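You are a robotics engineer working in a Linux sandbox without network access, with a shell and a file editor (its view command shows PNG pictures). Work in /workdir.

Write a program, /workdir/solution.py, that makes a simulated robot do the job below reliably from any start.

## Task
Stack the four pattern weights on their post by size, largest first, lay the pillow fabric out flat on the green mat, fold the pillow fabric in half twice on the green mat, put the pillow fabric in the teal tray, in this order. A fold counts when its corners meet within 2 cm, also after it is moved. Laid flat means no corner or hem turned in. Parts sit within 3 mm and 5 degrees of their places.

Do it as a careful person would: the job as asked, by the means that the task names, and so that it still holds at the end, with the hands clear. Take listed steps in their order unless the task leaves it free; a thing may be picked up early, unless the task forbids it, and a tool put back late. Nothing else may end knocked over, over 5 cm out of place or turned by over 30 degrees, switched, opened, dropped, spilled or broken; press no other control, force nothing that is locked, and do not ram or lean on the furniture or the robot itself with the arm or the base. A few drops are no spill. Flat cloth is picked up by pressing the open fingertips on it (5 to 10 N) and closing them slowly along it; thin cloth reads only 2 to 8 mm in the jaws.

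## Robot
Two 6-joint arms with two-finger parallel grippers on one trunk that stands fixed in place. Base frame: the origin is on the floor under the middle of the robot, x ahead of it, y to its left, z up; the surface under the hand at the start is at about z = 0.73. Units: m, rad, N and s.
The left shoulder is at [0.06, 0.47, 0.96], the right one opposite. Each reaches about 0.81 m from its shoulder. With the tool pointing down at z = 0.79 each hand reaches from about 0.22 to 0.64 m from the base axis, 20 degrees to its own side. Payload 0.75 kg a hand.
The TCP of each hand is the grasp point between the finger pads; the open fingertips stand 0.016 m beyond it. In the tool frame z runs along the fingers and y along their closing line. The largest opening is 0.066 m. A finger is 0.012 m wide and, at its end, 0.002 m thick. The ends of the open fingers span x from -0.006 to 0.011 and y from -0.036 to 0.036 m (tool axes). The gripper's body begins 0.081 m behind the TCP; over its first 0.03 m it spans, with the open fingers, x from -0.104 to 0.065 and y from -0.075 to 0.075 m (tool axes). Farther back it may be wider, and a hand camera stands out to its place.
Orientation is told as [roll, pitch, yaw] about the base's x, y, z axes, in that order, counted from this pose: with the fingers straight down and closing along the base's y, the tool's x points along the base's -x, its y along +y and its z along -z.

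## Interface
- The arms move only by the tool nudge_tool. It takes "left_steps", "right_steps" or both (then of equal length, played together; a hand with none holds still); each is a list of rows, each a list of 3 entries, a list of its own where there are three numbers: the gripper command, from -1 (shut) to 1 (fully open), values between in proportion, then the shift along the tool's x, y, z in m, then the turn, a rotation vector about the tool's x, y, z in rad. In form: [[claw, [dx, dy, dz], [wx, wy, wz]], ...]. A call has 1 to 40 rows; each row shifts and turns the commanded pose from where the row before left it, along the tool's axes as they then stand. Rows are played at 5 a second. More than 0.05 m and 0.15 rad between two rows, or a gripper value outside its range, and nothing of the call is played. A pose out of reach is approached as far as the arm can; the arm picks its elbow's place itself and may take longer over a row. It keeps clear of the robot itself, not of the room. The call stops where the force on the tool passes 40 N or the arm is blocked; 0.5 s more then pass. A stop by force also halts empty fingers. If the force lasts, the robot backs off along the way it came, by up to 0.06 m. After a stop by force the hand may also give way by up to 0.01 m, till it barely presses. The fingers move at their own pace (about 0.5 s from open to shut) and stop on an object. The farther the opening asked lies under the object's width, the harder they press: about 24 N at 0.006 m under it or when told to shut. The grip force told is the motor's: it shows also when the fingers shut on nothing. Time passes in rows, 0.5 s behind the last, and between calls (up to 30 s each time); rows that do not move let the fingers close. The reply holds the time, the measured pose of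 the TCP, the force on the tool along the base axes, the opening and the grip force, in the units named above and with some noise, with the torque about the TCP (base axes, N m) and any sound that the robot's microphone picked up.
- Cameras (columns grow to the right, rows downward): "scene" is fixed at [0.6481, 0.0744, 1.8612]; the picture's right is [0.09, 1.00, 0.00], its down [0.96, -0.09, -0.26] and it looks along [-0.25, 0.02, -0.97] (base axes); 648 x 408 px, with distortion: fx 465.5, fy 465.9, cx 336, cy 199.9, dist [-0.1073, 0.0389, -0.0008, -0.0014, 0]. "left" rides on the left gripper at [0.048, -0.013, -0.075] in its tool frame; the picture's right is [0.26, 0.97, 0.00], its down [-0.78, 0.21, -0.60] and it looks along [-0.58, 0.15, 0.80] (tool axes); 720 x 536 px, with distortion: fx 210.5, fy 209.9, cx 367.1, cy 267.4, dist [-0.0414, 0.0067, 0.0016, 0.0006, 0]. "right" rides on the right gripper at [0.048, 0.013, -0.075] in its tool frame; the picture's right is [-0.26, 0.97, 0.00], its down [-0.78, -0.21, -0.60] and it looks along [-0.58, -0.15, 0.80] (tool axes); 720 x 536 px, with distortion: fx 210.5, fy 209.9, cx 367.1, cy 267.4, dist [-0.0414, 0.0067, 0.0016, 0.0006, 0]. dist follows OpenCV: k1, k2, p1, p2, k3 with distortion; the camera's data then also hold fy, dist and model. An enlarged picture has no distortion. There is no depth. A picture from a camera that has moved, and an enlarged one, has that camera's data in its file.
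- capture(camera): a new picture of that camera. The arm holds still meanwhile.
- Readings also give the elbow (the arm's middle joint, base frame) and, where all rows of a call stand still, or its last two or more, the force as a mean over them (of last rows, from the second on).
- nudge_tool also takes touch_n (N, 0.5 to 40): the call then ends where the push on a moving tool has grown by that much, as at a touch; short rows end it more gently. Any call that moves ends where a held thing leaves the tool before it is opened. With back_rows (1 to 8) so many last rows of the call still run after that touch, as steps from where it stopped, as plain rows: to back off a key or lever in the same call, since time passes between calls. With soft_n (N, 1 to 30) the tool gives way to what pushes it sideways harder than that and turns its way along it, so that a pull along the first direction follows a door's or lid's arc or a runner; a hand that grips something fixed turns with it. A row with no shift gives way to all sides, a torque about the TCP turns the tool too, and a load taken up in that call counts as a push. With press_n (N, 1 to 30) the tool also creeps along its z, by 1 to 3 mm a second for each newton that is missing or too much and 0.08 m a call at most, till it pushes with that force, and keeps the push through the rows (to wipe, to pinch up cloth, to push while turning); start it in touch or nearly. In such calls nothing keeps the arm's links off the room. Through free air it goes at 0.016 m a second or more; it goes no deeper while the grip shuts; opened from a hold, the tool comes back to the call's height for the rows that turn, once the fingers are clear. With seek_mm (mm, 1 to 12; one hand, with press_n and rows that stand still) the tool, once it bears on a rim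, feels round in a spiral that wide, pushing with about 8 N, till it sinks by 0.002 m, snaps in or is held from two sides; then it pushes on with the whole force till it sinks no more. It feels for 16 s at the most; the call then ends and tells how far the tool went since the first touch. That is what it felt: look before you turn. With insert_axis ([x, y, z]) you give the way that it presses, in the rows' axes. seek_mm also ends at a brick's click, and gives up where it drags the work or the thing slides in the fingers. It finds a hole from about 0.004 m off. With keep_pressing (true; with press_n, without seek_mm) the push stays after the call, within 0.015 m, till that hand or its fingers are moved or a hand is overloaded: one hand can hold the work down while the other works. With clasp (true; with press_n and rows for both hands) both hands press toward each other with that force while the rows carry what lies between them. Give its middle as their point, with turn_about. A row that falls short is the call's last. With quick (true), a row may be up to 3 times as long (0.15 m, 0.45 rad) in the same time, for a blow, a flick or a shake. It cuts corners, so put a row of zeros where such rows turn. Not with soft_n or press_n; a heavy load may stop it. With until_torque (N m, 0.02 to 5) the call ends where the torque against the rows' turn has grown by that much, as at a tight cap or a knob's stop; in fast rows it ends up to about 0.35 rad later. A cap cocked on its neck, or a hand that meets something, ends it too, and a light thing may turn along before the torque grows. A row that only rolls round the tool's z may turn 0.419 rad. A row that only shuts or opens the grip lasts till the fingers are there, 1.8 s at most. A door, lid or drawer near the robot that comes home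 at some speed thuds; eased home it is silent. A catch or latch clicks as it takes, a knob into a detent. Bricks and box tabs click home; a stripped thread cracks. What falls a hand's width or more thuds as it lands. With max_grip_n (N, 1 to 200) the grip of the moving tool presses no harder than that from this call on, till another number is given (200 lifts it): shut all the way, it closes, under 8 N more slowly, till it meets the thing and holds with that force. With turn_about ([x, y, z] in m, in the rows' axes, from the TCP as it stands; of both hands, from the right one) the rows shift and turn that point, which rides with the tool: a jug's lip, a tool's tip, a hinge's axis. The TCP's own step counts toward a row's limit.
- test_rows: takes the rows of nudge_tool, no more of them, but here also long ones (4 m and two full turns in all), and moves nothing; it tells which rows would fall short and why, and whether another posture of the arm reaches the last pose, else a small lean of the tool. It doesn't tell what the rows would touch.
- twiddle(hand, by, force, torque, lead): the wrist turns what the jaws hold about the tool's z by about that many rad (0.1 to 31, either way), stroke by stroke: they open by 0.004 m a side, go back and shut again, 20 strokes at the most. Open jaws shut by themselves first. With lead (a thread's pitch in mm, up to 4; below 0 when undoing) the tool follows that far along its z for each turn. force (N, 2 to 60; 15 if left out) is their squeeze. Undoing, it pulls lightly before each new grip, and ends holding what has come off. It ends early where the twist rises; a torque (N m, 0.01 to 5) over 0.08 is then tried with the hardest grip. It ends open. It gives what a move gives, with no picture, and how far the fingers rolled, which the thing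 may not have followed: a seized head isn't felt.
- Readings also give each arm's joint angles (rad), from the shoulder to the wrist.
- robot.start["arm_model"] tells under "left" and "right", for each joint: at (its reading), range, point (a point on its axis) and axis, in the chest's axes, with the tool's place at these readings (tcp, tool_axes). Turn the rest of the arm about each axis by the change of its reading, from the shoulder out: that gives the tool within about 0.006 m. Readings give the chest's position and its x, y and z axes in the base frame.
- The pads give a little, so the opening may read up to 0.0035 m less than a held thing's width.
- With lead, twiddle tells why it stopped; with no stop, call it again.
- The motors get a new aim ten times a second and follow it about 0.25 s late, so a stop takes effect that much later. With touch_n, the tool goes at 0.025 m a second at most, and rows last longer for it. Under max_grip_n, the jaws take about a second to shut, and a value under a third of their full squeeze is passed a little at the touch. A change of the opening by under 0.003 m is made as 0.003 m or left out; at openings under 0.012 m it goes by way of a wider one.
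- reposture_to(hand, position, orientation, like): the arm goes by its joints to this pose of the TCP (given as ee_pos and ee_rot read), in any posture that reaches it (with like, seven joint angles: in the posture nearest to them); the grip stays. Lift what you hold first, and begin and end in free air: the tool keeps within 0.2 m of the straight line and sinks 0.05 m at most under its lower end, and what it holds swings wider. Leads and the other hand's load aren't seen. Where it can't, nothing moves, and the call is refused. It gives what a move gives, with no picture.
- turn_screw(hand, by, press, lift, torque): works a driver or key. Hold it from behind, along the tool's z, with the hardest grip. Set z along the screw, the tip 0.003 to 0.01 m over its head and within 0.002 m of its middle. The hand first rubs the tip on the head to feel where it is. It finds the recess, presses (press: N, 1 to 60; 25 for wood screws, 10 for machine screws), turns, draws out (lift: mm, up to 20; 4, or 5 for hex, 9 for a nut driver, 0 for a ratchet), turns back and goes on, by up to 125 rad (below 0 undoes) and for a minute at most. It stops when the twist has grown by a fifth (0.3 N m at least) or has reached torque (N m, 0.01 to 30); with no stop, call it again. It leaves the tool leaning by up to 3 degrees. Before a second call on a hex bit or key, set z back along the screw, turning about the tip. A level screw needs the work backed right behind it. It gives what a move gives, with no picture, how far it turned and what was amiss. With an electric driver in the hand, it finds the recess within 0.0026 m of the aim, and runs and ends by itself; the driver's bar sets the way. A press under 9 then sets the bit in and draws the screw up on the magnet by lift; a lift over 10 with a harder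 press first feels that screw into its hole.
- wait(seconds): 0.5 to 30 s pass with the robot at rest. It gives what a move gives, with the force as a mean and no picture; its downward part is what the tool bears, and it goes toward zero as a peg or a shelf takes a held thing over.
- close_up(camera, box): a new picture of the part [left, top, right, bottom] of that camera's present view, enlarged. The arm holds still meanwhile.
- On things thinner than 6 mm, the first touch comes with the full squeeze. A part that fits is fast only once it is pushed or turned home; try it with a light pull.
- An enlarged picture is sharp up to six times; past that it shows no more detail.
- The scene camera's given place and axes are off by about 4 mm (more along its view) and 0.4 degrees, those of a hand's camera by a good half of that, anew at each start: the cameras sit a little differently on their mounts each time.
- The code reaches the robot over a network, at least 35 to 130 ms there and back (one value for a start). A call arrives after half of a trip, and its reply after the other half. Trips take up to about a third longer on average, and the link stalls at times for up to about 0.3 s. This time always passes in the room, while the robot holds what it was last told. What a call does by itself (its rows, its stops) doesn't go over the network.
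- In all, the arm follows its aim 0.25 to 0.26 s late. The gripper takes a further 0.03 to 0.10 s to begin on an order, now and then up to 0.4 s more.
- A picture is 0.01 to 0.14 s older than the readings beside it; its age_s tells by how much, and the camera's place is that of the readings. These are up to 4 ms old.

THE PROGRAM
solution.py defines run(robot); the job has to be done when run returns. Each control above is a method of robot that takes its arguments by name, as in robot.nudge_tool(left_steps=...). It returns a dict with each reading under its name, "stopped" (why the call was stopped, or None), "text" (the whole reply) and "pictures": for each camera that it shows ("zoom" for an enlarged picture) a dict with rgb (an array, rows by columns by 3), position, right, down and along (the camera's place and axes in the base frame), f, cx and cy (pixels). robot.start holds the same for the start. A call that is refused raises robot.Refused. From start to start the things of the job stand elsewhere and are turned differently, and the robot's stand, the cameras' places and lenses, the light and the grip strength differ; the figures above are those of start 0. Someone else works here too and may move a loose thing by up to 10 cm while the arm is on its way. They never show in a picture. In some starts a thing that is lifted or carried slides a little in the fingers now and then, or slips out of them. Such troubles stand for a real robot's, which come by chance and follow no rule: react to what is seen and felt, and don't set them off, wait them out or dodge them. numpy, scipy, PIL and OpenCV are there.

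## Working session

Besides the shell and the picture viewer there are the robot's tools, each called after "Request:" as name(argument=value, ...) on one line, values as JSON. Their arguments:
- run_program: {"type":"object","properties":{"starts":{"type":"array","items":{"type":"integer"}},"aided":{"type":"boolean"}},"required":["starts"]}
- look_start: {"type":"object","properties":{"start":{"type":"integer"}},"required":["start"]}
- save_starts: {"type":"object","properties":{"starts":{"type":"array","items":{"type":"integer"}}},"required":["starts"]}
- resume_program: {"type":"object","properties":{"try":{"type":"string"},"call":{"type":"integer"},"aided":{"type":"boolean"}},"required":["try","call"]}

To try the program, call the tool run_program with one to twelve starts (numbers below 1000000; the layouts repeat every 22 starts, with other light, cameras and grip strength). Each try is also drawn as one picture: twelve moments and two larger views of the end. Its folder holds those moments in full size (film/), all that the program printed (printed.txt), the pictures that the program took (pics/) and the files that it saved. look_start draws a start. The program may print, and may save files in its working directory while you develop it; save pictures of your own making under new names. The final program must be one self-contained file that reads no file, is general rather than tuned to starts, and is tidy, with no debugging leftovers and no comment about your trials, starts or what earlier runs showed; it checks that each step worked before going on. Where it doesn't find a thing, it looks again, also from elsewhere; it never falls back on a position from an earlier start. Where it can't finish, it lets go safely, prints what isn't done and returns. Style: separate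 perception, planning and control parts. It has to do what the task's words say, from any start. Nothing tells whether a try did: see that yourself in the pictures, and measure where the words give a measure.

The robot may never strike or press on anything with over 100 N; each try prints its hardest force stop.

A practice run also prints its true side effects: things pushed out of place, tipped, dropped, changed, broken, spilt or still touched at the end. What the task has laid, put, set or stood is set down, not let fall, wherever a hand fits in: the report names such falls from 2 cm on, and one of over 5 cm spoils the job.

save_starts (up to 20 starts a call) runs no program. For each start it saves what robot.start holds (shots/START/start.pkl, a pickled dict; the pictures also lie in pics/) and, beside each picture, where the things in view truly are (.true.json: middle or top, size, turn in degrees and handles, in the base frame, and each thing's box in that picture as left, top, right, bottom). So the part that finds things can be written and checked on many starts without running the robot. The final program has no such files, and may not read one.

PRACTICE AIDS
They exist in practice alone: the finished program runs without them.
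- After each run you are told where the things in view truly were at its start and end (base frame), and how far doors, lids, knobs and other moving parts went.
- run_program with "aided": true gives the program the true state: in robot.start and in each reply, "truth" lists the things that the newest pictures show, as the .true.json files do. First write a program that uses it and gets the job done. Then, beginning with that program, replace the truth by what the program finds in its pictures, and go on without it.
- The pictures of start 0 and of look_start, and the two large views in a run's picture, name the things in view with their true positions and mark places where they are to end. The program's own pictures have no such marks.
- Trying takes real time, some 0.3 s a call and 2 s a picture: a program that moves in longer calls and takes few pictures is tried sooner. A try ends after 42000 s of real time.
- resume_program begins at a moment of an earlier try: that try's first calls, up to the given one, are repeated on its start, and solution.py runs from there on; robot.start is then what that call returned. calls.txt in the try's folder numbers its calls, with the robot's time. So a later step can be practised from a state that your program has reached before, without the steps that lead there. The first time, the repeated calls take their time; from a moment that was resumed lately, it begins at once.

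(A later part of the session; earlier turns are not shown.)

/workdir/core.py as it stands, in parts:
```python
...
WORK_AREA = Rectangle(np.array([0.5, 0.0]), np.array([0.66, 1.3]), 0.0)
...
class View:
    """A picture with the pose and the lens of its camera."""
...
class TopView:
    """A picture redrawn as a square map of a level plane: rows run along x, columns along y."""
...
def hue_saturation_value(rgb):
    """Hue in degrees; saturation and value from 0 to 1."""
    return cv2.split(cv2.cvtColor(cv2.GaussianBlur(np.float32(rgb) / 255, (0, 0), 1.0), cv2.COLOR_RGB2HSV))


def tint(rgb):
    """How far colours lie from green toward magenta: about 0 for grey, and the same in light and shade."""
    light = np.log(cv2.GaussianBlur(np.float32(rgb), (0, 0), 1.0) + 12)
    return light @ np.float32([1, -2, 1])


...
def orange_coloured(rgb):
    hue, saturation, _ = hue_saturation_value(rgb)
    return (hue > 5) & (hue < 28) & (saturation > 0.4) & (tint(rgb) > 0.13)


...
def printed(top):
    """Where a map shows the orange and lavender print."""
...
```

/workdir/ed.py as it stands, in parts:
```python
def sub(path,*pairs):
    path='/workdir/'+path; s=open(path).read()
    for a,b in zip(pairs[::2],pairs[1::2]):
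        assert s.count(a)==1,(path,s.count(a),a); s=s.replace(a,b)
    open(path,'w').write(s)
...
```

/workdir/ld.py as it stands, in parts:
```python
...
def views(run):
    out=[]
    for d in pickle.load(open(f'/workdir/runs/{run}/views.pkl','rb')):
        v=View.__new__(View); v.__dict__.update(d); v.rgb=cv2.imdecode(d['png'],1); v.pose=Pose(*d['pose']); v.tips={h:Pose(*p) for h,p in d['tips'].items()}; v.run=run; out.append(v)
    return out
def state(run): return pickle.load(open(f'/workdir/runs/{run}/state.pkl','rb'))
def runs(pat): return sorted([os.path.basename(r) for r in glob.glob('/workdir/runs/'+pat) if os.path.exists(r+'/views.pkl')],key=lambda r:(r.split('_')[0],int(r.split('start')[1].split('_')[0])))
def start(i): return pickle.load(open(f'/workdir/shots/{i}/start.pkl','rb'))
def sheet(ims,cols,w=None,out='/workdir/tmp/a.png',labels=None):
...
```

```bash
cd /workdir; sed -n '1,150p' src/20_fabric_view.py; sed -n '1,148p' src/40_fabric_plan.py
```

```text
def orange_coloured(rgb):
    hue, saturation, _ = hue_saturation_value(rgb)
    return (hue > 5) & (hue < 28) & (saturation > 0.4) & (tint(rgb) > 0.13)


def print_of(rgb):
    """The print's figure: high on its lavender leaves, low on its orange ground."""
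    light = np.log(np.float32(rgb) + 12)
    return cv2.GaussianBlur(light[..., 2] - light[..., 0], (0, 0), 1.5)


def millimetres(grid):
    """A grid that is told in millimetres, as a two-way array of places."""
    return 0.001 * np.moveaxis(grid, 0, -1)


def printed(top):
    """Where a map shows the orange and lavender print."""
    _, saturation, value = hue_saturation_value(top.rgb)
    tints, orange = tint(top.rgb), orange_coloured(top.rgb)
    if top.area(orange) < 2e-4:
        return np.zeros_like(orange)
    bright = value > 0.4 * np.median(value[orange])
    mask = (tints > np.median(tints[orange]) - 0.27) & (bright | (saturation > 0.35))
    mask &= cv2.dilate(np.uint8(orange & bright), top.disc(0.036)) > 0
    return top.opened(top.closed(mask, 0.003), 0.003)


def fabric_patches(top):
    """The parts of a map that show the print, largest first."""
    return top.patches(printed(top), 4e-4)


def mirror_line(view, place, across):
    """How far the fabric's middle line passes from a place, in a direction across it; None if it does not show.

    The print is mirrored about that line."""
    top = TopView(view, place, 0.09, 0.001, 0.002)
    figure, shown = print_of(top.rgb), cv2.erode(np.uint8(printed(top)), top.disc(0.004))
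    layers, matches = np.dstack([figure, shown]), []
    for slant in np.linspace(-0.16, 0.16, 9):
        axes = heading(bearing(across) + slant + np.array([0, np.pi / 2]))
        strip = top.sample(place[:2] + millimetres(np.mgrid[-60:61, -50:51:2]) @ axes, layers)
        for offset in range(-25, 26):
            ahead, behind = strip[63 + offset:96 + offset], strip[25 + offset:58 + offset][::-1]
            both = ahead[..., 1] * behind[..., 1] > 0.99
            if both.sum() > 250:
                matches.append((np.corrcoef(ahead[both, 0], behind[both, 0])[0, 1], offset, slant))
    score, offset, slant = max(matches, default=(0, 0, 0))
    log('NOTE axis', round(score, 2), offset, round(slant, 2))  #dev
    return 0.001 * offset if score > 0.6 else None


Tip = namedtuple("Tip", "place inward angle")


def hem_corners(right, left, way):
    """The corners at the ends of a far (1) or a near (-1) hem, by the hand on their side."""
    across = unit(left - right)
    return {hand: Tip(place, unit(way * leftward(across) - SIDE[hand] * across), np.pi / 2)
            for hand, place in (("right", right), ("left", left))}


class Silhouette:
    """The fabric's outline on the table."""

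    SPACING = 0.002
    HEMS = {-1: (0, 3), 1: (1, 2)}  # the near and the far one, as lines from a right corner to a left one
    DIAGONALS = ((0, 2), (1, 3))
    OPEN_CORNER = 0.026  # the most bluntness that an open corner shows

    def __init__(self, top, patch):
        self.top = top
        self.area = top.area(patch)
        self.middle = top.places[patch].mean(0)
        rim = ndimage.gaussian_filter1d(top.outline(patch), 1.5, axis=0, mode="wrap")
        run = np.r_[0, np.cumsum(length(np.diff(rim, axis=0)))]
        self.rim = np.stack([np.interp(np.arange(0, run[-1], self.SPACING), run, part) for part in rim.T], -1)
        self.box = Rectangle.around(self.rim)

    def depth(self, place):
        """How far a place lies inside the outline; negative outside."""
        return cv2.pointPolygonTest(np.float32(self.rim), (float(place[0]), float(place[1])), True)

    def stretch(self, place, distance):
        """The rim from a place on for some way: anticlockwise, or back if the distance is negative."""
        steps = np.arange(int(abs(distance) / self.SPACING) + 1) * int(np.sign(distance))
        return self.rim[(np.argmin(length(self.rim - place)) + steps) % len(self.rim)]

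    def tip_at(self, place):
        ahead, behind = (unit(self.stretch(place, way)[-1] - place) for way in (0.045, -0.045))
        angle = (bearing(behind) - bearing(ahead)) % (2 * np.pi)
        return Tip(place, heading(bearing(ahead) + angle / 2), angle)

    def tip_toward(self, direction):
        return self.tip_at(self.rim[np.argmax(self.rim @ direction)])

    def tips(self):
        """The outline's pointed places, anticlockwise."""
        angles = np.array([self.tip_at(place).angle for place in self.rim])
        sharpest = angles == ndimage.minimum_filter1d(angles, 31, mode="wrap")
        return [self.tip_at(place) for place in self.rim[sharpest & (angles < 2.3)]]

    def corners(self):
        """The four outermost tips: near right, far right, far left, near left."""
        return [self.tip_toward(outward) for outward in self.box.diagonals]

    def nearest(self, place):
        return self.rim[np.argmin(length(self.rim - place[:2]))]

    def rim_toward(self, direction):
        """Where a line from the middle leaves the outline."""
        return self.rim[np.argmax(unit(self.rim - self.middle) @ direction)]

    def hem(self, way):
        """The corners of the far (1) or the near (-1) hem, by the hand on their side."""
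        return hem_corners(*(self.corners()[index].place for index in self.HEMS[way]), way)

    def bluntness(self, place, outward):
        """How broad a corner's very end is: a corner that is turned in or under ends in a straight edge."""
        end = self.rim[length(self.rim - place) < 0.05] - place
        ways = heading(bearing(outward) + np.linspace(-0.2, 0.2, 5))
        return max(np.ptp(end[end @ way > (end @ way).max() - 0.003] @ leftward(way)) for way in ways)

    def corner_print(self, index):
        """The print in a corner by the millimetre; rows run along the long hem."""
        hems = [self.stretch(self.corners()[index].place, way * (-1) ** index)[12:] for way in (-0.07, 0.07)]
        axes = np.array([unit(hem[-1] - hem[0]) for hem in hems])
        normals = leftward(axes.T).T
        meeting = np.linalg.lstsq(normals, np.sum(normals * np.mean(hems, axis=1), axis=1), rcond=None)[0]
        return print_of(self.top.sample(meeting + millimetres(np.mgrid[:76, :54]) @ axes))

    def corner_figure(self):
        """The print that all four corners show."""
        return np.median([self.corner_print(index) for index in range(4)], axis=0)

    def open_corners(self):
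        """Which corners lie open. The print is mirrored, so an open corner shows the same figure as another."""
        prints = [self.corner_print(index)[4:50, 4:50] for index in range(4)]
        likeness = [max(cv2.matchTemplate(other, own[3:-3, 3:-3], cv2.TM_CCOEFF_NORMED).max()
                        for other in prints if other is not own) for own in prints]
        bluntness = [self.bluntness(corner.place, outward) for corner, outward in zip(self.corners(), self.box.diagonals)]
        return (np.array(likeness) > 0.55) & (np.array(bluntness) < self.OPEN_CORNER)

    def shortfall(self, line):
        """By how much two corners lie nearer to each other than on the flat fabric."""
        flat, corners = Rectangle(self.middle, FABRIC_SIZE, 0.0).corners, self.corners()
        return length(flat[line[0]] - flat[line[1]]) - length(corners[line[0]].place - corners[line[1]].place)

    def worst_shortfall(self):
# How far inside the rim the fingertips are set down, how wide they open, and the angle from a tip's
# middle line to the pleat that they raise.
Bite = namedtuple("Bite", "margin opening slant")
HEAP_BITE = Bite(0.008, 0.05, 0.0)
# Where a hand has a corner, along and across the corner's middle line, and how it is turned from that line.
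Grip = namedtuple("Grip", "offset skew")
HANGING_GRIP = Grip(np.array([0.022, 0.0]), 0.0)
# How much fabric the jaws gather, how hard they press on it, how far they shut, and between which openings
# they then hold a clean pleat: a thinner one lacks a layer, and a thicker one is bunched.
Pleat = namedtuple("Pleat", "width push grip thickness")
CREASE_PLEAT = Pleat(PLEAT_WIDTH, 7.0, 0.001, (0.0013, 0.004))
END_PLEAT = Pleat(0.054, 8.0, FABRIC_GRIP, (0.00215, 0.006))
PACKET_PLEAT = Pleat(0.04, 10.0, FABRIC_GRIP, (0.0028, 0.0065))
# At the strip's end: how far inside its open and its creased side the hands take it,
# and how far they lean away from each other.
END_INSET = {True: 0.014, False: 0.02}
END_LEAN = {"left": 0.3, "right": 0.45}


def hem_bite(hand, way):
    """The bite that gathers the end of a hem which both hands will hold, and will lay down going ahead (1) or back (-1)."""
    return Bite(0.01, PLEAT_WIDTH, -way * SIDE[hand] * np.pi / 4)


def plan_pinch(arm, table, place, facing, opening, twist, lean=(0, 0)):
    """The pose that sets both fingertips on the fabric about a place, and what it costs."""
    pose, cost = hand_pose(arm, above(place, table.floor_at(place)), facing, table.obstacles, opening, twist,
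                           level=True, inside=table.vessels.get(table.vessel_at(place)), lean=lean)
    return raised(pose, 0.001 + 0.004 * abs(pose.axes[2, 0])), cost


def plan_bite(arm, table, tip, bite, swing=0.0):
    """The pose in which to pinch a tip that will then be turned by some angle, and what it costs."""
    edges = heading(bearing(tip.inward) + np.array([-np.pi / 4, np.pi / 4]))
    outward = bearing(arm.outward(tip.place))
    facing = heading(outward + min((wrapped(bearing(tip.inward) + bite.slant + half - outward) for half in (0, np.pi)),
                                   key=lambda twist: max(1.3 * abs(twist), abs(twist + swing))))
    for freedom in (1.5, 0.2):
        place = tip.place + (bite.margin + bite.opening / 2 * np.abs(edges @ leftward(facing))) @ edges
        pose, cost = plan_pinch(arm, table, place, facing, bite.opening, freedom)
        facing = facing_of(pose)
    return pose, cost


def grip_on(corner, pose):
    return Grip(np.array([corner.inward, leftward(corner.inward)]) @ (pose.point[:2] - corner.place),
                bearing(facing_of(pose)) - bearing(corner.inward))


def plan_release(arm, table, grip, corner):
    """The pose in which a hand has a held corner in a given place."""
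    place = corner.place + grip.offset @ [corner.inward, leftward(corner.inward)]
    return plan_pinch(arm, table, place, heading(bearing(corner.inward) + grip.skew), PLEAT_WIDTH, 0.8)[0]


def plan_scoop(arm, table, seen, width):
    """The pose with one fingertip on the mat before the packet's closed end, and the other on its four layers."""
    ahead, way = seen.box.axes.T
    return plan_pinch(arm, table, seen.rim_toward(way) + (0.005 - width / 2) * way, ahead, width, 0.0)[0]


def plan_tray_entry(tray):
    """The poses through which the hand draws the packet over the tray's nearer end wall and onto its floor.

    The fingers end up leaning, so that they clear the far wall and the held end falls outward."""
    ahead = tray.axes[:, 0]
    return [Pose(above(tray.place((0.004, past - tray.size[1] / 2)), height), turn(lean * np.r_[ahead, 0]) @ hand_axes(ahead))
            for past, height, lean in ((-0.05, 0.09, 0.0), (0.04, 0.1, 0.0), (0.15, 0.09, 0.2), (0.205, 0.03, 0.35), (0.207, 0.013, 0.35))]


def plan_heap_grip(arms, table, seen, tried):
    """The hand and the place on its rim by which to lift a heap of fabric, away from places tried in vain.

    In a vessel the fingers have most room at the middle of a side."""
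    tips, vessel = seen.corners() + seen.tips(), table.vessels.get(table.vessel_at(seen.middle))
    if vessel:
        floor = vessel.outline.grown(-0.012)
        tips = [Tip(floor.place(side * floor.size / 2 + aside * leftward(side)), -floor.axes @ side, np.pi + 3 * abs(aside))
                for side, aside in product(heading(np.arange(4) * np.pi / 2), (-0.035, -0.012, 0.012, 0.035))]

    def cost(option):
        hand, tip = option
        return (0.03 * plan_bite(arms[hand], table, tip, HEAP_BITE)[1] + 0.5 * abs(tip.angle - np.pi / 2)
                + 2 * abs(table.mat.local(tip.place)[1]) + 0.8 * tip.place[0]
                + 0.2 * sum(length(tip.place - place) < 0.015 for place in tried))

    return min(product(HANDS, tips), key=cost)


def crowding(table, spot):
    """By how much the flat fabric on a spot would come too near to what stands around."""
    rim = np.linspace(spot.corners, np.roll(spot.corners, 1, axis=0), 16)
    return max(0.015 - clearance(table.obstacles, above(rim)).min(), 0)


def plan_spot(table):
    """Where the flat fabric is to lie: on the mat, near the robot, and clear of what stands around."""
    mat, tall = table.mat, [thing for thing in table.obstacles if thing.height > 0.02]

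    def cost(spot):
        elbow_room = clearance(tall, above(spot.corners))
        return (30 * crowding(table, spot) + 30 * max(0.015 - mat.depth(spot.corners).min(), 0)
                + 30 * np.sum(np.maximum(0.09 - elbow_room, 0) ** 2) + abs(spot.middle[0] - 0.46) + 3 * spot.yaw ** 2
                + 0.5 * abs(mat.local(spot.middle)[1]))

    return min((Rectangle(mat.place((x, y)), FABRIC_SIZE, mat.yaw + yaw) for x, y, yaw in product(
        np.arange(-0.04, 0.041, 0.01), np.arange(-0.05, 0.051, 0.005), np.arange(-0.2, 0.21, 0.04))), key=cost)


def next_corner(arm, table, seen, bite, held, loosed):
    """The corner that shares a long hem with a held one, once the fabric has been trailed away from the robot
    by that corner and by another point; None if it is hidden. It trails on that point's side."""
    tips = [tip for tip in seen.tips() if tip.angle < 2.1 and tip.place[0] < seen.rim[:, 0].min() + 0.08
            and length(tip.place - held[:2]) > length(tip.place - loosed[:2]) - 0.02
            and plan_bite(arm, table, tip, bite)[1] < 10]
    return min(tips, key=lambda tip: abs(length(above(tip.place) - held) - HEM_SPAN - 0.03), default=None)


def plan_stretch(seen, line):
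    """The strokes, by hand, that draw the fabric taut between a right and a left corner."""
    right, left = (seen.corners()[index] for index in line)
    pull = unit(left.place - right.place) * np.clip(seen.shortfall(line) / 2 + 0.004, 0.005, 0.04)
    return {hand: (corner.place + 0.035 * corner.inward, SIDE[hand] * pull) for hand, corner in zip(HANDS, (left, right))}


def plan_stroke(arm, table, place, shift):
    """The pose in which shut fingertips begin a stroke, and what it costs."""
    floor, inside = table.floor_at(place), table.vessels.get(table.vessel_at(place))
    pose, cost = max((hand_pose(arm, above(end, floor), None, table.obstacles, STROKING_JAWS, 1.5, inside=inside)
                      for end in (place, place + shift)), key=lambda option: option[1])
    return Pose(above(place, floor + 0.002), pose.axes), cost


def plan_rub(arms, table, seen, index):
    """How to roll a turned-in corner open: the hand that rubs outward over it, its shift, and where both hands
    begin, as the other one holds the fabric down; None if they cannot get there."""
    hand, corner, outward = HANDS[index < 2], seen.corners()[index].place, seen.box.diagonals[index]
    plans = {OTHER[hand]: plan_stroke(arms[OTHER[hand]], table, corner - 0.28 * outward, np.zeros(2)),
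             hand: plan_stroke(arms[hand], table, corner - 0.035 * outward, 0.065 * outward)}
    if max(cost for _, cost in plans.values()) < 10:
        return hand, 0.065 * outward, {side: pose for side, (pose, _) in plans.items()}
    return None


def plan_crease_grips(arms, table, seen):
    """The poses that pinch the flat fabric near the middles of its short hems."""
    middles = np.array([corner.place for corner in seen.corners()])[np.array([(2, 3), (0, 1)])].mean(1)
    grips = {}
```

```bash
cd /workdir; cat tmp/t3.py tmp/hv.py | head -60; R=0.36 python3 tmp/t3.py 149 7 290 41:128-745
```

```text
import sys; sys.path.insert(0,'/workdir')
from ld import *
# t3.py NNN cols width start:first-last ...  (zoom top views only)
ims=[];lab=[]; w=int(sys.argv[3]); reach=float(os.environ.get('R',0.3))
for a in sys.argv[4:]:
    s,rg=a.split(':'); a,b=map(int,rg.split('-')); r=f'{sys.argv[1]}_start{s}'; mat=Rectangle(*state(r)['keep']['mat'])
    for v in views(r):
        if v.kind=='scene_view' and v.focal[0]>560 and a<=v.n<=b:
            t=TopView(v,mat.middle,reach,2*reach/w); im=t.rgb.copy(); f=v.truth.get('pillow fabric')
            if f:
                off=mat.middle-v.truth['green mat']['top'][:2]
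                for k,c in enumerate(f['own_corners']):
                    c=np.array(c)+np.r_[off,0]; p=hit_level(v.pose.point,(c-v.pose.point)[None])[0]
                    q=tuple(int(x) for x in ((p-t.origin)/t.step)[::-1]); cv2.circle(im,q,3,(0,0,255),-1); cv2.putText(im,f'{k}:{1000*(c[2]-.73):.0f}',(q[0]+4,q[1]),0,0.45,(0,255,255),1,cv2.LINE_AA)
            ims.append(im[int(w*.1):int(w*.9)]); lab.append(f'{s}:{v.n}')
sheet(ims,int(sys.argv[2]),labels=lab)
import sys; sys.path.insert(0,'/workdir')
from ld import *
# hv.py NNN cols start:a-b,...  hand views (upright crop) and zoomed scene views, with true corners
ims=[];lab=[]; cols=int(sys.argv[2]); w=1920//cols; R=float(os.environ.get('R',0.13))
for a in sys.argv[3:]:
    *rr,s,ns=a.split(':'); sys.argv[1]=(rr or [sys.argv[1]])[0]; r=glob.glob(f'/workdir/runs/{sys.argv[1]}_start{s}')+glob.glob(f'/workdir/runs/{sys.argv[1]}_start{s}_*'); r=os.path.basename(r[0]); K=state(r)['keep']; V=views(r)
    for n in ns.split(','):
        a,b=map(int,(n.split('-')*2)[:2])
        for v in V:
            if not a<=v.n<=b or (not v.hand and (v.focal[0]<560 or os.environ.get("H"))): continue
            f=v.truth.get('pillow fabric'); C=np.array(f['own_corners'])+K['off'] if f else []
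            if v.hand:
                im=v.rgb.copy(); Q=[np.ravel(v.pixels(c)) for c in C]
                if np.any(v.distortion): im=im[40:340,170:570]; Q=[q-[170,40] for q in Q]
                Q=[(np.array(im.shape[1::-1])-1-q)*w/im.shape[1] for q in Q]; im=cv2.resize(im[::-1,::-1],(w,w*im.shape[0]//im.shape[1]),interpolation=cv2.INTER_CUBIC)
            else:
                mid=hit_level(v.pose.point,v.rays(np.array([v.rgb.shape[1::-1]])/2))[0]; span=min(R*2,abs(v.pose.point[2]-.73)*v.rgb.shape[0]/2/v.focal[0]*1.15)
                t=TopView(v,mid,span,2*span/w); im=t.rgb[w//8:-w//8-1,:w].copy(); Q=[((hit_level(v.pose.point,(c-v.pose.point)[None])[0]-t.origin)/t.step)[::-1]-[0,w//8] for c in C]
            for k,(q,c) in enumerate(zip(Q,C)):
                q=tuple(int(x) for x in np.clip(q,-999,9999)); cv2.circle(im,q,2,(0,0,255),-1); cv2.putText(im,f'{k}',(q[0]+3,q[1]-2),0,0.45,(0,255,255),1,cv2.LINE_AA)
            ims.append(im); lab.append(f'{s}:{v.n} {(v.hand or " ")[0]}')
sheet(ims,cols,labels=lab)
```

View /workdir/tmp/a.png

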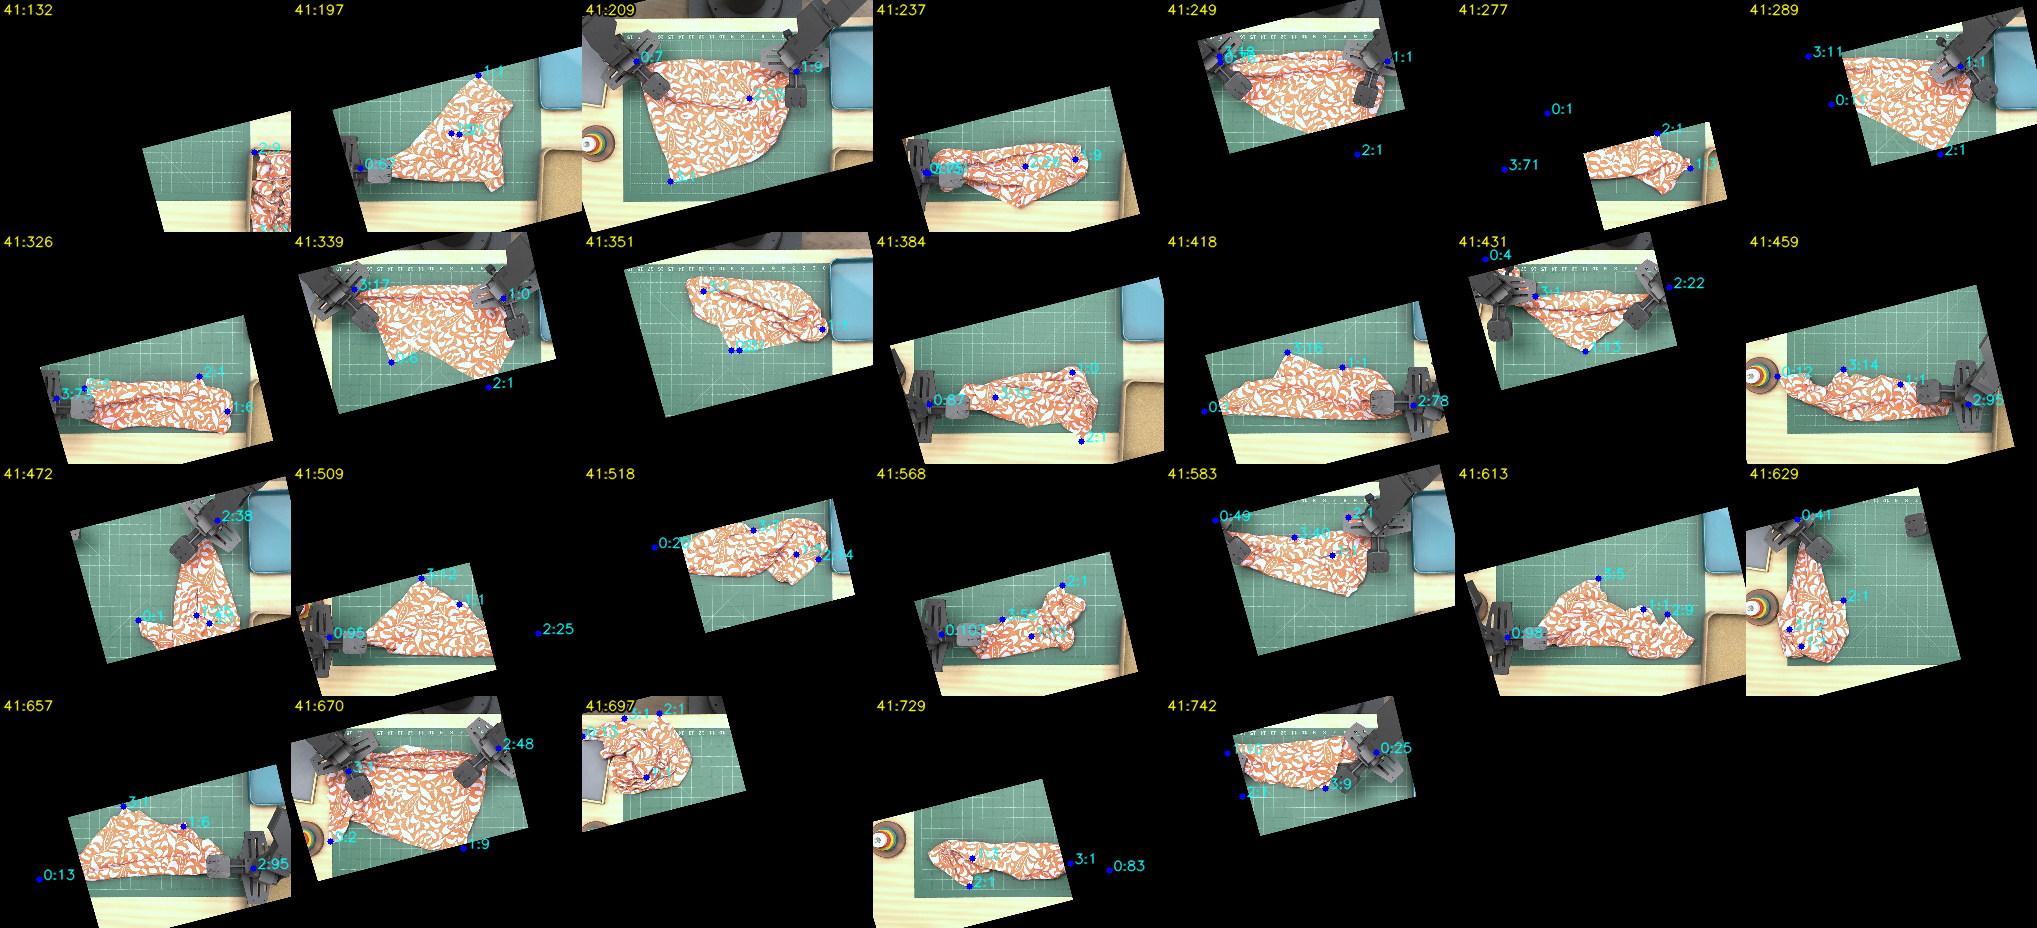

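```bash
cd /workdir; cat > tmp/m1.py <<'EOF'
import sys; sys.path.insert(0,'/workdir')
from ld import *
ims=[];lab=[]
for r,ns in (('149_start41',(248,276,288,517,696)),('149_start39',(261,286,440))):
  V=views(r)
  for n in ns:
    v=[v for v in V if v.kind=='scene_view' and v.focal[0]<560 and v.n<=n][-1]
    top=TopView(v,WORK_AREA.middle,0.4,0.002,0.02); m=printed(top); o=orange_coloured(top.rgb)
    h,s,val=hue_saturation_value(top.rgb); print(r,n,v.focal,np.median(s[o]),np.median(val[o]),np.median(tint(top.rgb)[o]),o.sum(),m.sum())
    ims+=[top.rgb,np.dstack([m*255,o*255,m*0]).astype(np.uint8)]; lab+=[v.n,'']
sheet(ims,6,330,labels=lab)
EOF
python3 tmp/m1.py
```

```text
149_start41 248 [372.6 372.9] 0.45961496 0.8174566 0.23551512 907 6584
149_start41 276 [372.6 372.9] 0.43650565 0.81432563 0.21894455 199 2945
149_start41 288 [372.6 372.9] 0.45822218 0.8189482 0.2343216 753 5636
149_start41 517 [372.6 372.9] 0.44547617 0.83683455 0.21524143 431 5995
149_start41 696 [372.6 372.9] 0.44816285 0.8393919 0.23024535 676 6438
149_start39 261 [324.6 324.8] 0.46055895 0.6268154 0.278924 4667 13245
149_start39 286 [324.6 324.8] 0.4578019 0.6236356 0.2794962 4343 13144
149_start39 440 [324.6 324.8] 0.46088815 0.62965965 0.28080654 4539 12948
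```

View /workdir/tmp/a.png

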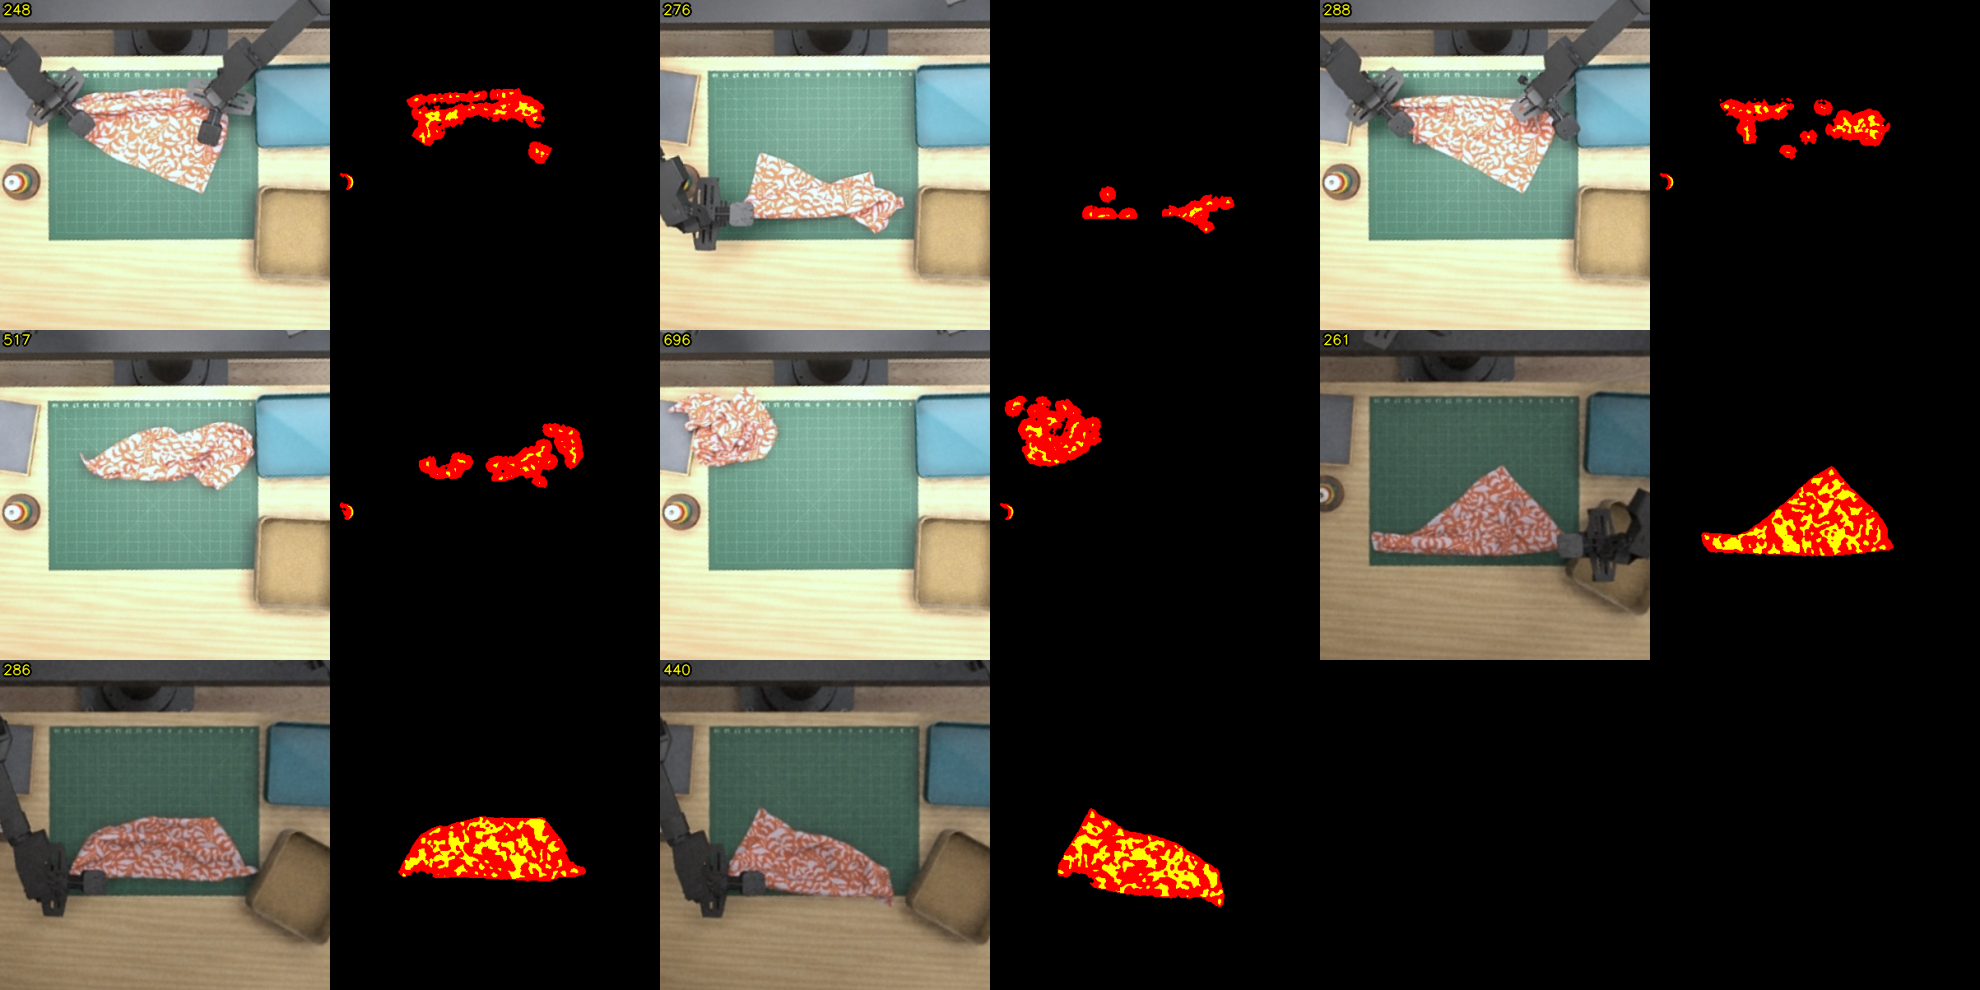

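```bash
cd /workdir; cat > tmp/m2.py <<'EOF'
import sys; sys.path.insert(0,'/workdir')
from ld import *
out=[]
for d in sorted(glob.glob('shots/*/start.pkl'),key=lambda p:int(p.split('/')[1])):
    i=int(d.split('/')[1]); S=start(i); row=[i]
    for c in ('scene','left','right'):
        v=View(S['pictures'][c]); rgb=TopView(v,WORK_AREA.middle,0.2,0.004).rgb; g=np.float32(rgb[tint(rgb)<-0.25]); row.append(np.median(g[:,1]) if len(g)>50 else 0)
    out.append(row)
out=np.array(out); 
for k in (1,2,3): o=out[np.argsort(out[:,k])]; print(np.percentile(o[:,k],[0,10,50,90,100]), o[-6:,[0,k]].astype(int).tolist(), o[:3,[0,k]].astype(int).tolist())
for r in runs('149_*')+runs('133_*'):
    V=views(r); row=[]
    for test in (lambda v:v.kind=='scene_view' and v.focal[0]<560, lambda v:v.hand=='left' and v.focal[0]<300, lambda v:v.hand=='right' and v.focal[0]<300):
        G=[]
        for v in [v for v in V if test(v)][:40:4]:
            rgb=TopView(v,WORK_AREA.middle,0.2,0.004).rgb; g=np.float32(rgb[tint(rgb)<-0.25])
            if len(g)>50: G.append(np.median(g[:,1]))
        row.append((int(min(G)),int(max(G))))
    print(r,row,state(r)['gains']['scene'].round(2))
V=views('149_start41'); v=[v for v in V if v.kind=='scene_view' and v.focal[0]<560 and v.n<=276][-1]; z=[v for v in V if v.n==277 and v.kind=='scene_view'][0]
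a=TopView(v,(0.56,0),0.15,0.0005).rgb; b=TopView(z,(0.56,0),0.15,0.0005).rgb
for im in (a,b):
    px=im[260:340,300:480].reshape(-1,3); o=np.argsort(px[:,2]); print([px[o[int(q*len(o))]].tolist() for q in (0.02,0.1,0.25,0.5,0.75,0.9)])
sheet([a,b],2)
EOF
python3 tmp/m2.py; grep -n "orange_coloured\|printed(\|fabric_patches(" src/*.py
```

```text
[ 72.   91.1 106.  119.9 127. ] [[121, 123], [146, 124], [151, 124], [145, 126], [156, 126], [152, 127]] [[155, 72], [123, 82], [8, 83]]
[102.  112.  133.  159.7 181. ] [[15, 166], [108, 168], [119, 169], [1, 174], [103, 177], [4, 181]] [[3, 102], [17, 103], [127, 104]]
[102.  110.1 130.5 158.4 186. ] [[129, 164], [146, 164], [157, 168], [1, 168], [147, 169], [119, 186]] [[5, 102], [123, 103], [109, 105]]
149_start35 [(86, 97), (129, 146), (134, 160)] [1.05 1.   0.95]
149_start36 [(92, 104), (97, 151), (143, 163)] [0.99 1.   1.01]
149_start37 [(113, 125), (111, 153), (120, 144)] [0.97 1.   1.03]
149_start38 [(90, 99), (106, 133), (80, 140)] [0.95 1.   1.05]
149_start39 [(84, 92), (88, 117), (92, 113)] [0.97 1.   1.03]
149_start40 [(98, 111), (123, 152), (121, 151)] [1.01 1.   0.99]
149_start41 [(157, 173), (113, 176), (123, 164)] [0.94 1.   1.06]
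149_start42 [(111, 126), (132, 162), (128, 152)] [0.98 1.   1.02]
149_start43 [(89, 103), (94, 120), (101, 132)] [0.96 1.   1.04]
149_start44 [(84, 95), (112, 142), (99, 122)] [0.95 1.   1.05]
src/20_fabric_view.py:1:def orange_coloured(rgb):
src/20_fabric_view.py:17:def printed(top):
src/20_fabric_view.py:20:    tints, orange = tint(top.rgb), orange_coloured(top.rgb)
src/20_fabric_view.py:29:def fabric_patches(top):
src/20_fabric_view.py:31:    return top.patches(printed(top), 4e-4)
src/20_fabric_view.py:39:    figure, shown = print_of(top.rgb), cv2.erode(np.uint8(printed(top)), top.disc(0.004))
src/20_fabric_view.py:174:    for patch in fabric_patches(top)[:1]:
src/20_fabric_view.py:204:        for patch in fabric_patches(top)[:1]:
src/20_fabric_view.py:244:    patches = [patch for patch in fabric_patches(top)
src/20_fabric_view.py:259:    masks = [cv2.erode(cv2.dilate(255 * np.uint8(orange_coloured(view.rgb)), np.ones((13, 13))), np.ones((9, 9)))
src/75_fabric.py:8:            for patch in fabric_patches(top):Traceback (most recent call last):
  File "/workdir/tmp/m2.py", line 19, in <module>
    print(r,row,state(r)['gains']['scene'].round(2))
                ~~~~~~~~^^^^^^^^^
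KeyError: 'gains'
```

```bash
cd /workdir; cat > tmp/m2.py <<'EOF'
import sys; sys.path.insert(0,'/workdir')
from ld import *
V=views('149_start41'); v=[v for v in V if v.kind=='scene_view' and v.focal[0]<560 and v.n<=276][-1]; z=[v for v in V if v.n==277 and v.kind=='scene_view'][0]
a=TopView(v,(0.56,0),0.15,0.0005).rgb; b=TopView(z,(0.56,0),0.15,0.0005).rgb
for im in (a,b):
    px=im[260:340,300:480].reshape(-1,3); o=np.argsort(px[:,2]); print([px[o[int(q*len(o))]].tolist() for q in (0.02,0.1,0.25,0.5,0.75,0.9)])
w=TopView(v,(0.8,0),0.05,0.001).rgb.reshape(-1,3); o=np.argsort(w[:,2]); print('wood',[w[o[int(q*len(o))]].tolist() for q in (0.02,0.1,0.25,0.5,0.75,0.9)])
w=TopView(v,(0.66,0.32),0.09,0.001).rgb.reshape(-1,3); o=np.argsort(w[:,2]); print('basket',[w[o[int(q*len(o))]].tolist() for q in (0.02,0.1,0.25,0.5,0.75,0.9)])
sheet([a,b,v.rgb],3)
EOF
python3 tmp/m2.py
```

```text
[[221, 150, 116], [233, 166, 129], [240, 183, 143], [220, 193, 170], [238, 236, 213], [235, 247, 244]]
[[0, 0, 0], [237, 148, 103], [239, 159, 115], [238, 176, 128], [233, 235, 249], [234, 255, 254]]
wood [[236, 227, 179], [236, 232, 184], [236, 237, 188], [240, 237, 193], [239, 246, 198], [239, 249, 203]]
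basket [[151, 126, 90], [178, 151, 106], [195, 169, 119], [212, 184, 130], [214, 187, 136], [217, 190, 140]]
```

View /workdir/tmp/a.png

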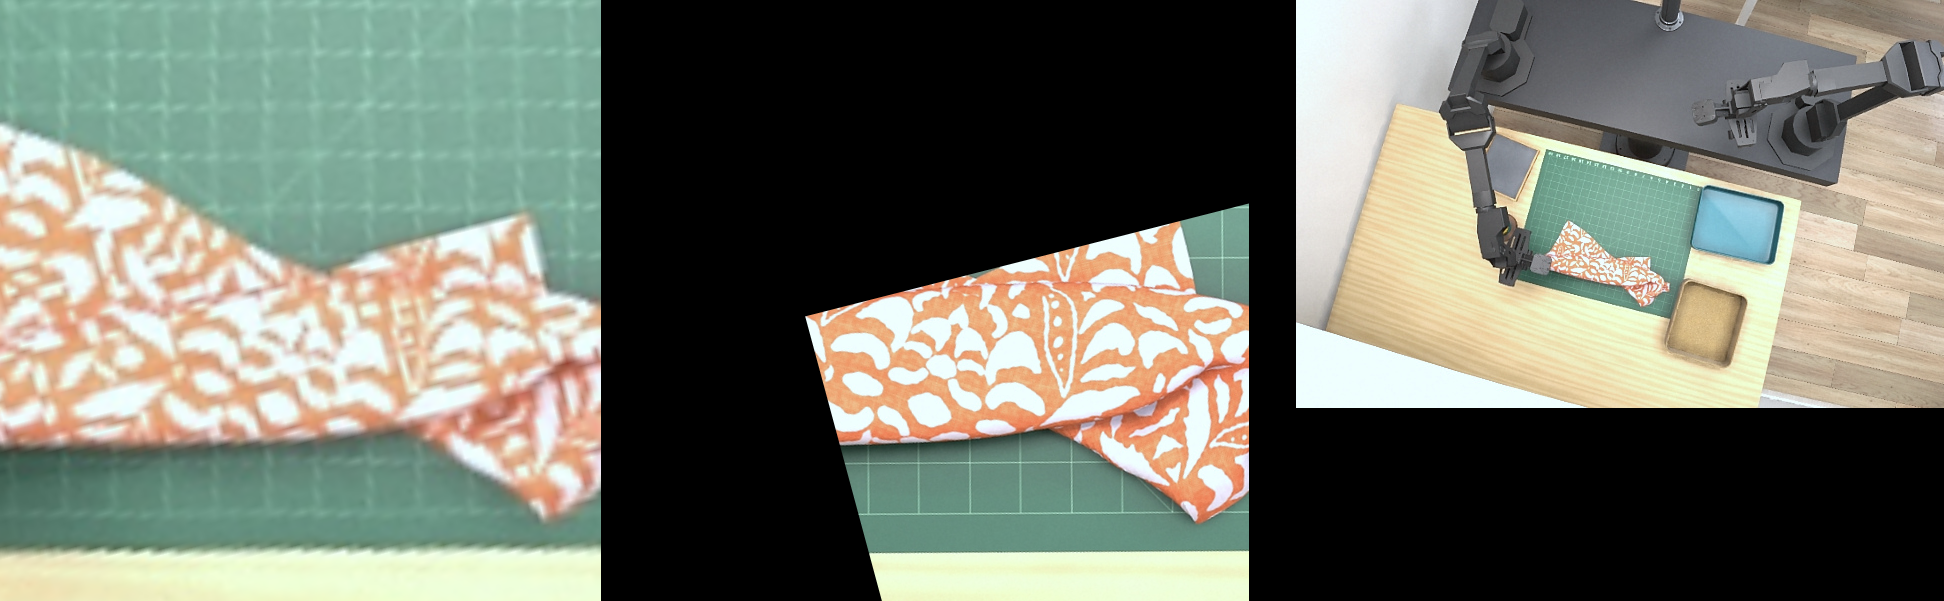

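```bash
cd /workdir; cat > tmp/ed1.py <<'EOF'
from ed import *
sub('src/20_fabric_view.py','''    return (hue > 5) & (hue < 28) & (saturation > 0.4) & (tint(rgb) > 0.13)
''','''    glaring = (rgb[..., 0] > 225) & (rgb[..., 1] < 0.8 * rgb[..., 0])  # the red is cut off, so the colour pales
    return (hue > 5) & (hue < 28) & (saturation > 0.4) & (tint(rgb) > 0.13) | glaring & (saturation > 0.3)
''')
EOF
python3 tmp/ed1.py; ./mk.py; python3 tmp/m1.py; cp tmp/a.png tmp/b.png; R=0.36 python3 tmp/t3.py 149 7 290 39:174-817 36:146-452
```

```text
149_start41 248 [372.6 372.9] 0.42206886 0.8863349 0.14912271 2027 14761
149_start41 276 [372.6 372.9] 0.39917943 0.8942191 0.05868721 991 10261
149_start41 288 [372.6 372.9] 0.42107046 0.88750666 0.12369275 1732 13940
149_start41 517 [372.6 372.9] 0.40309837 0.89080215 0.11430168 1171 11064
149_start41 696 [372.6 372.9] 0.4114471 0.8861597 0.17123628 1444 8961
149_start39 261 [324.6 324.8] 0.46055895 0.6268154 0.278924 4667 13245
149_start39 286 [324.6 324.8] 0.4578019 0.6236356 0.2794962 4343 13144
149_start39 440 [324.6 324.8] 0.46088815 0.62965965 0.28080654 4539 12948
```

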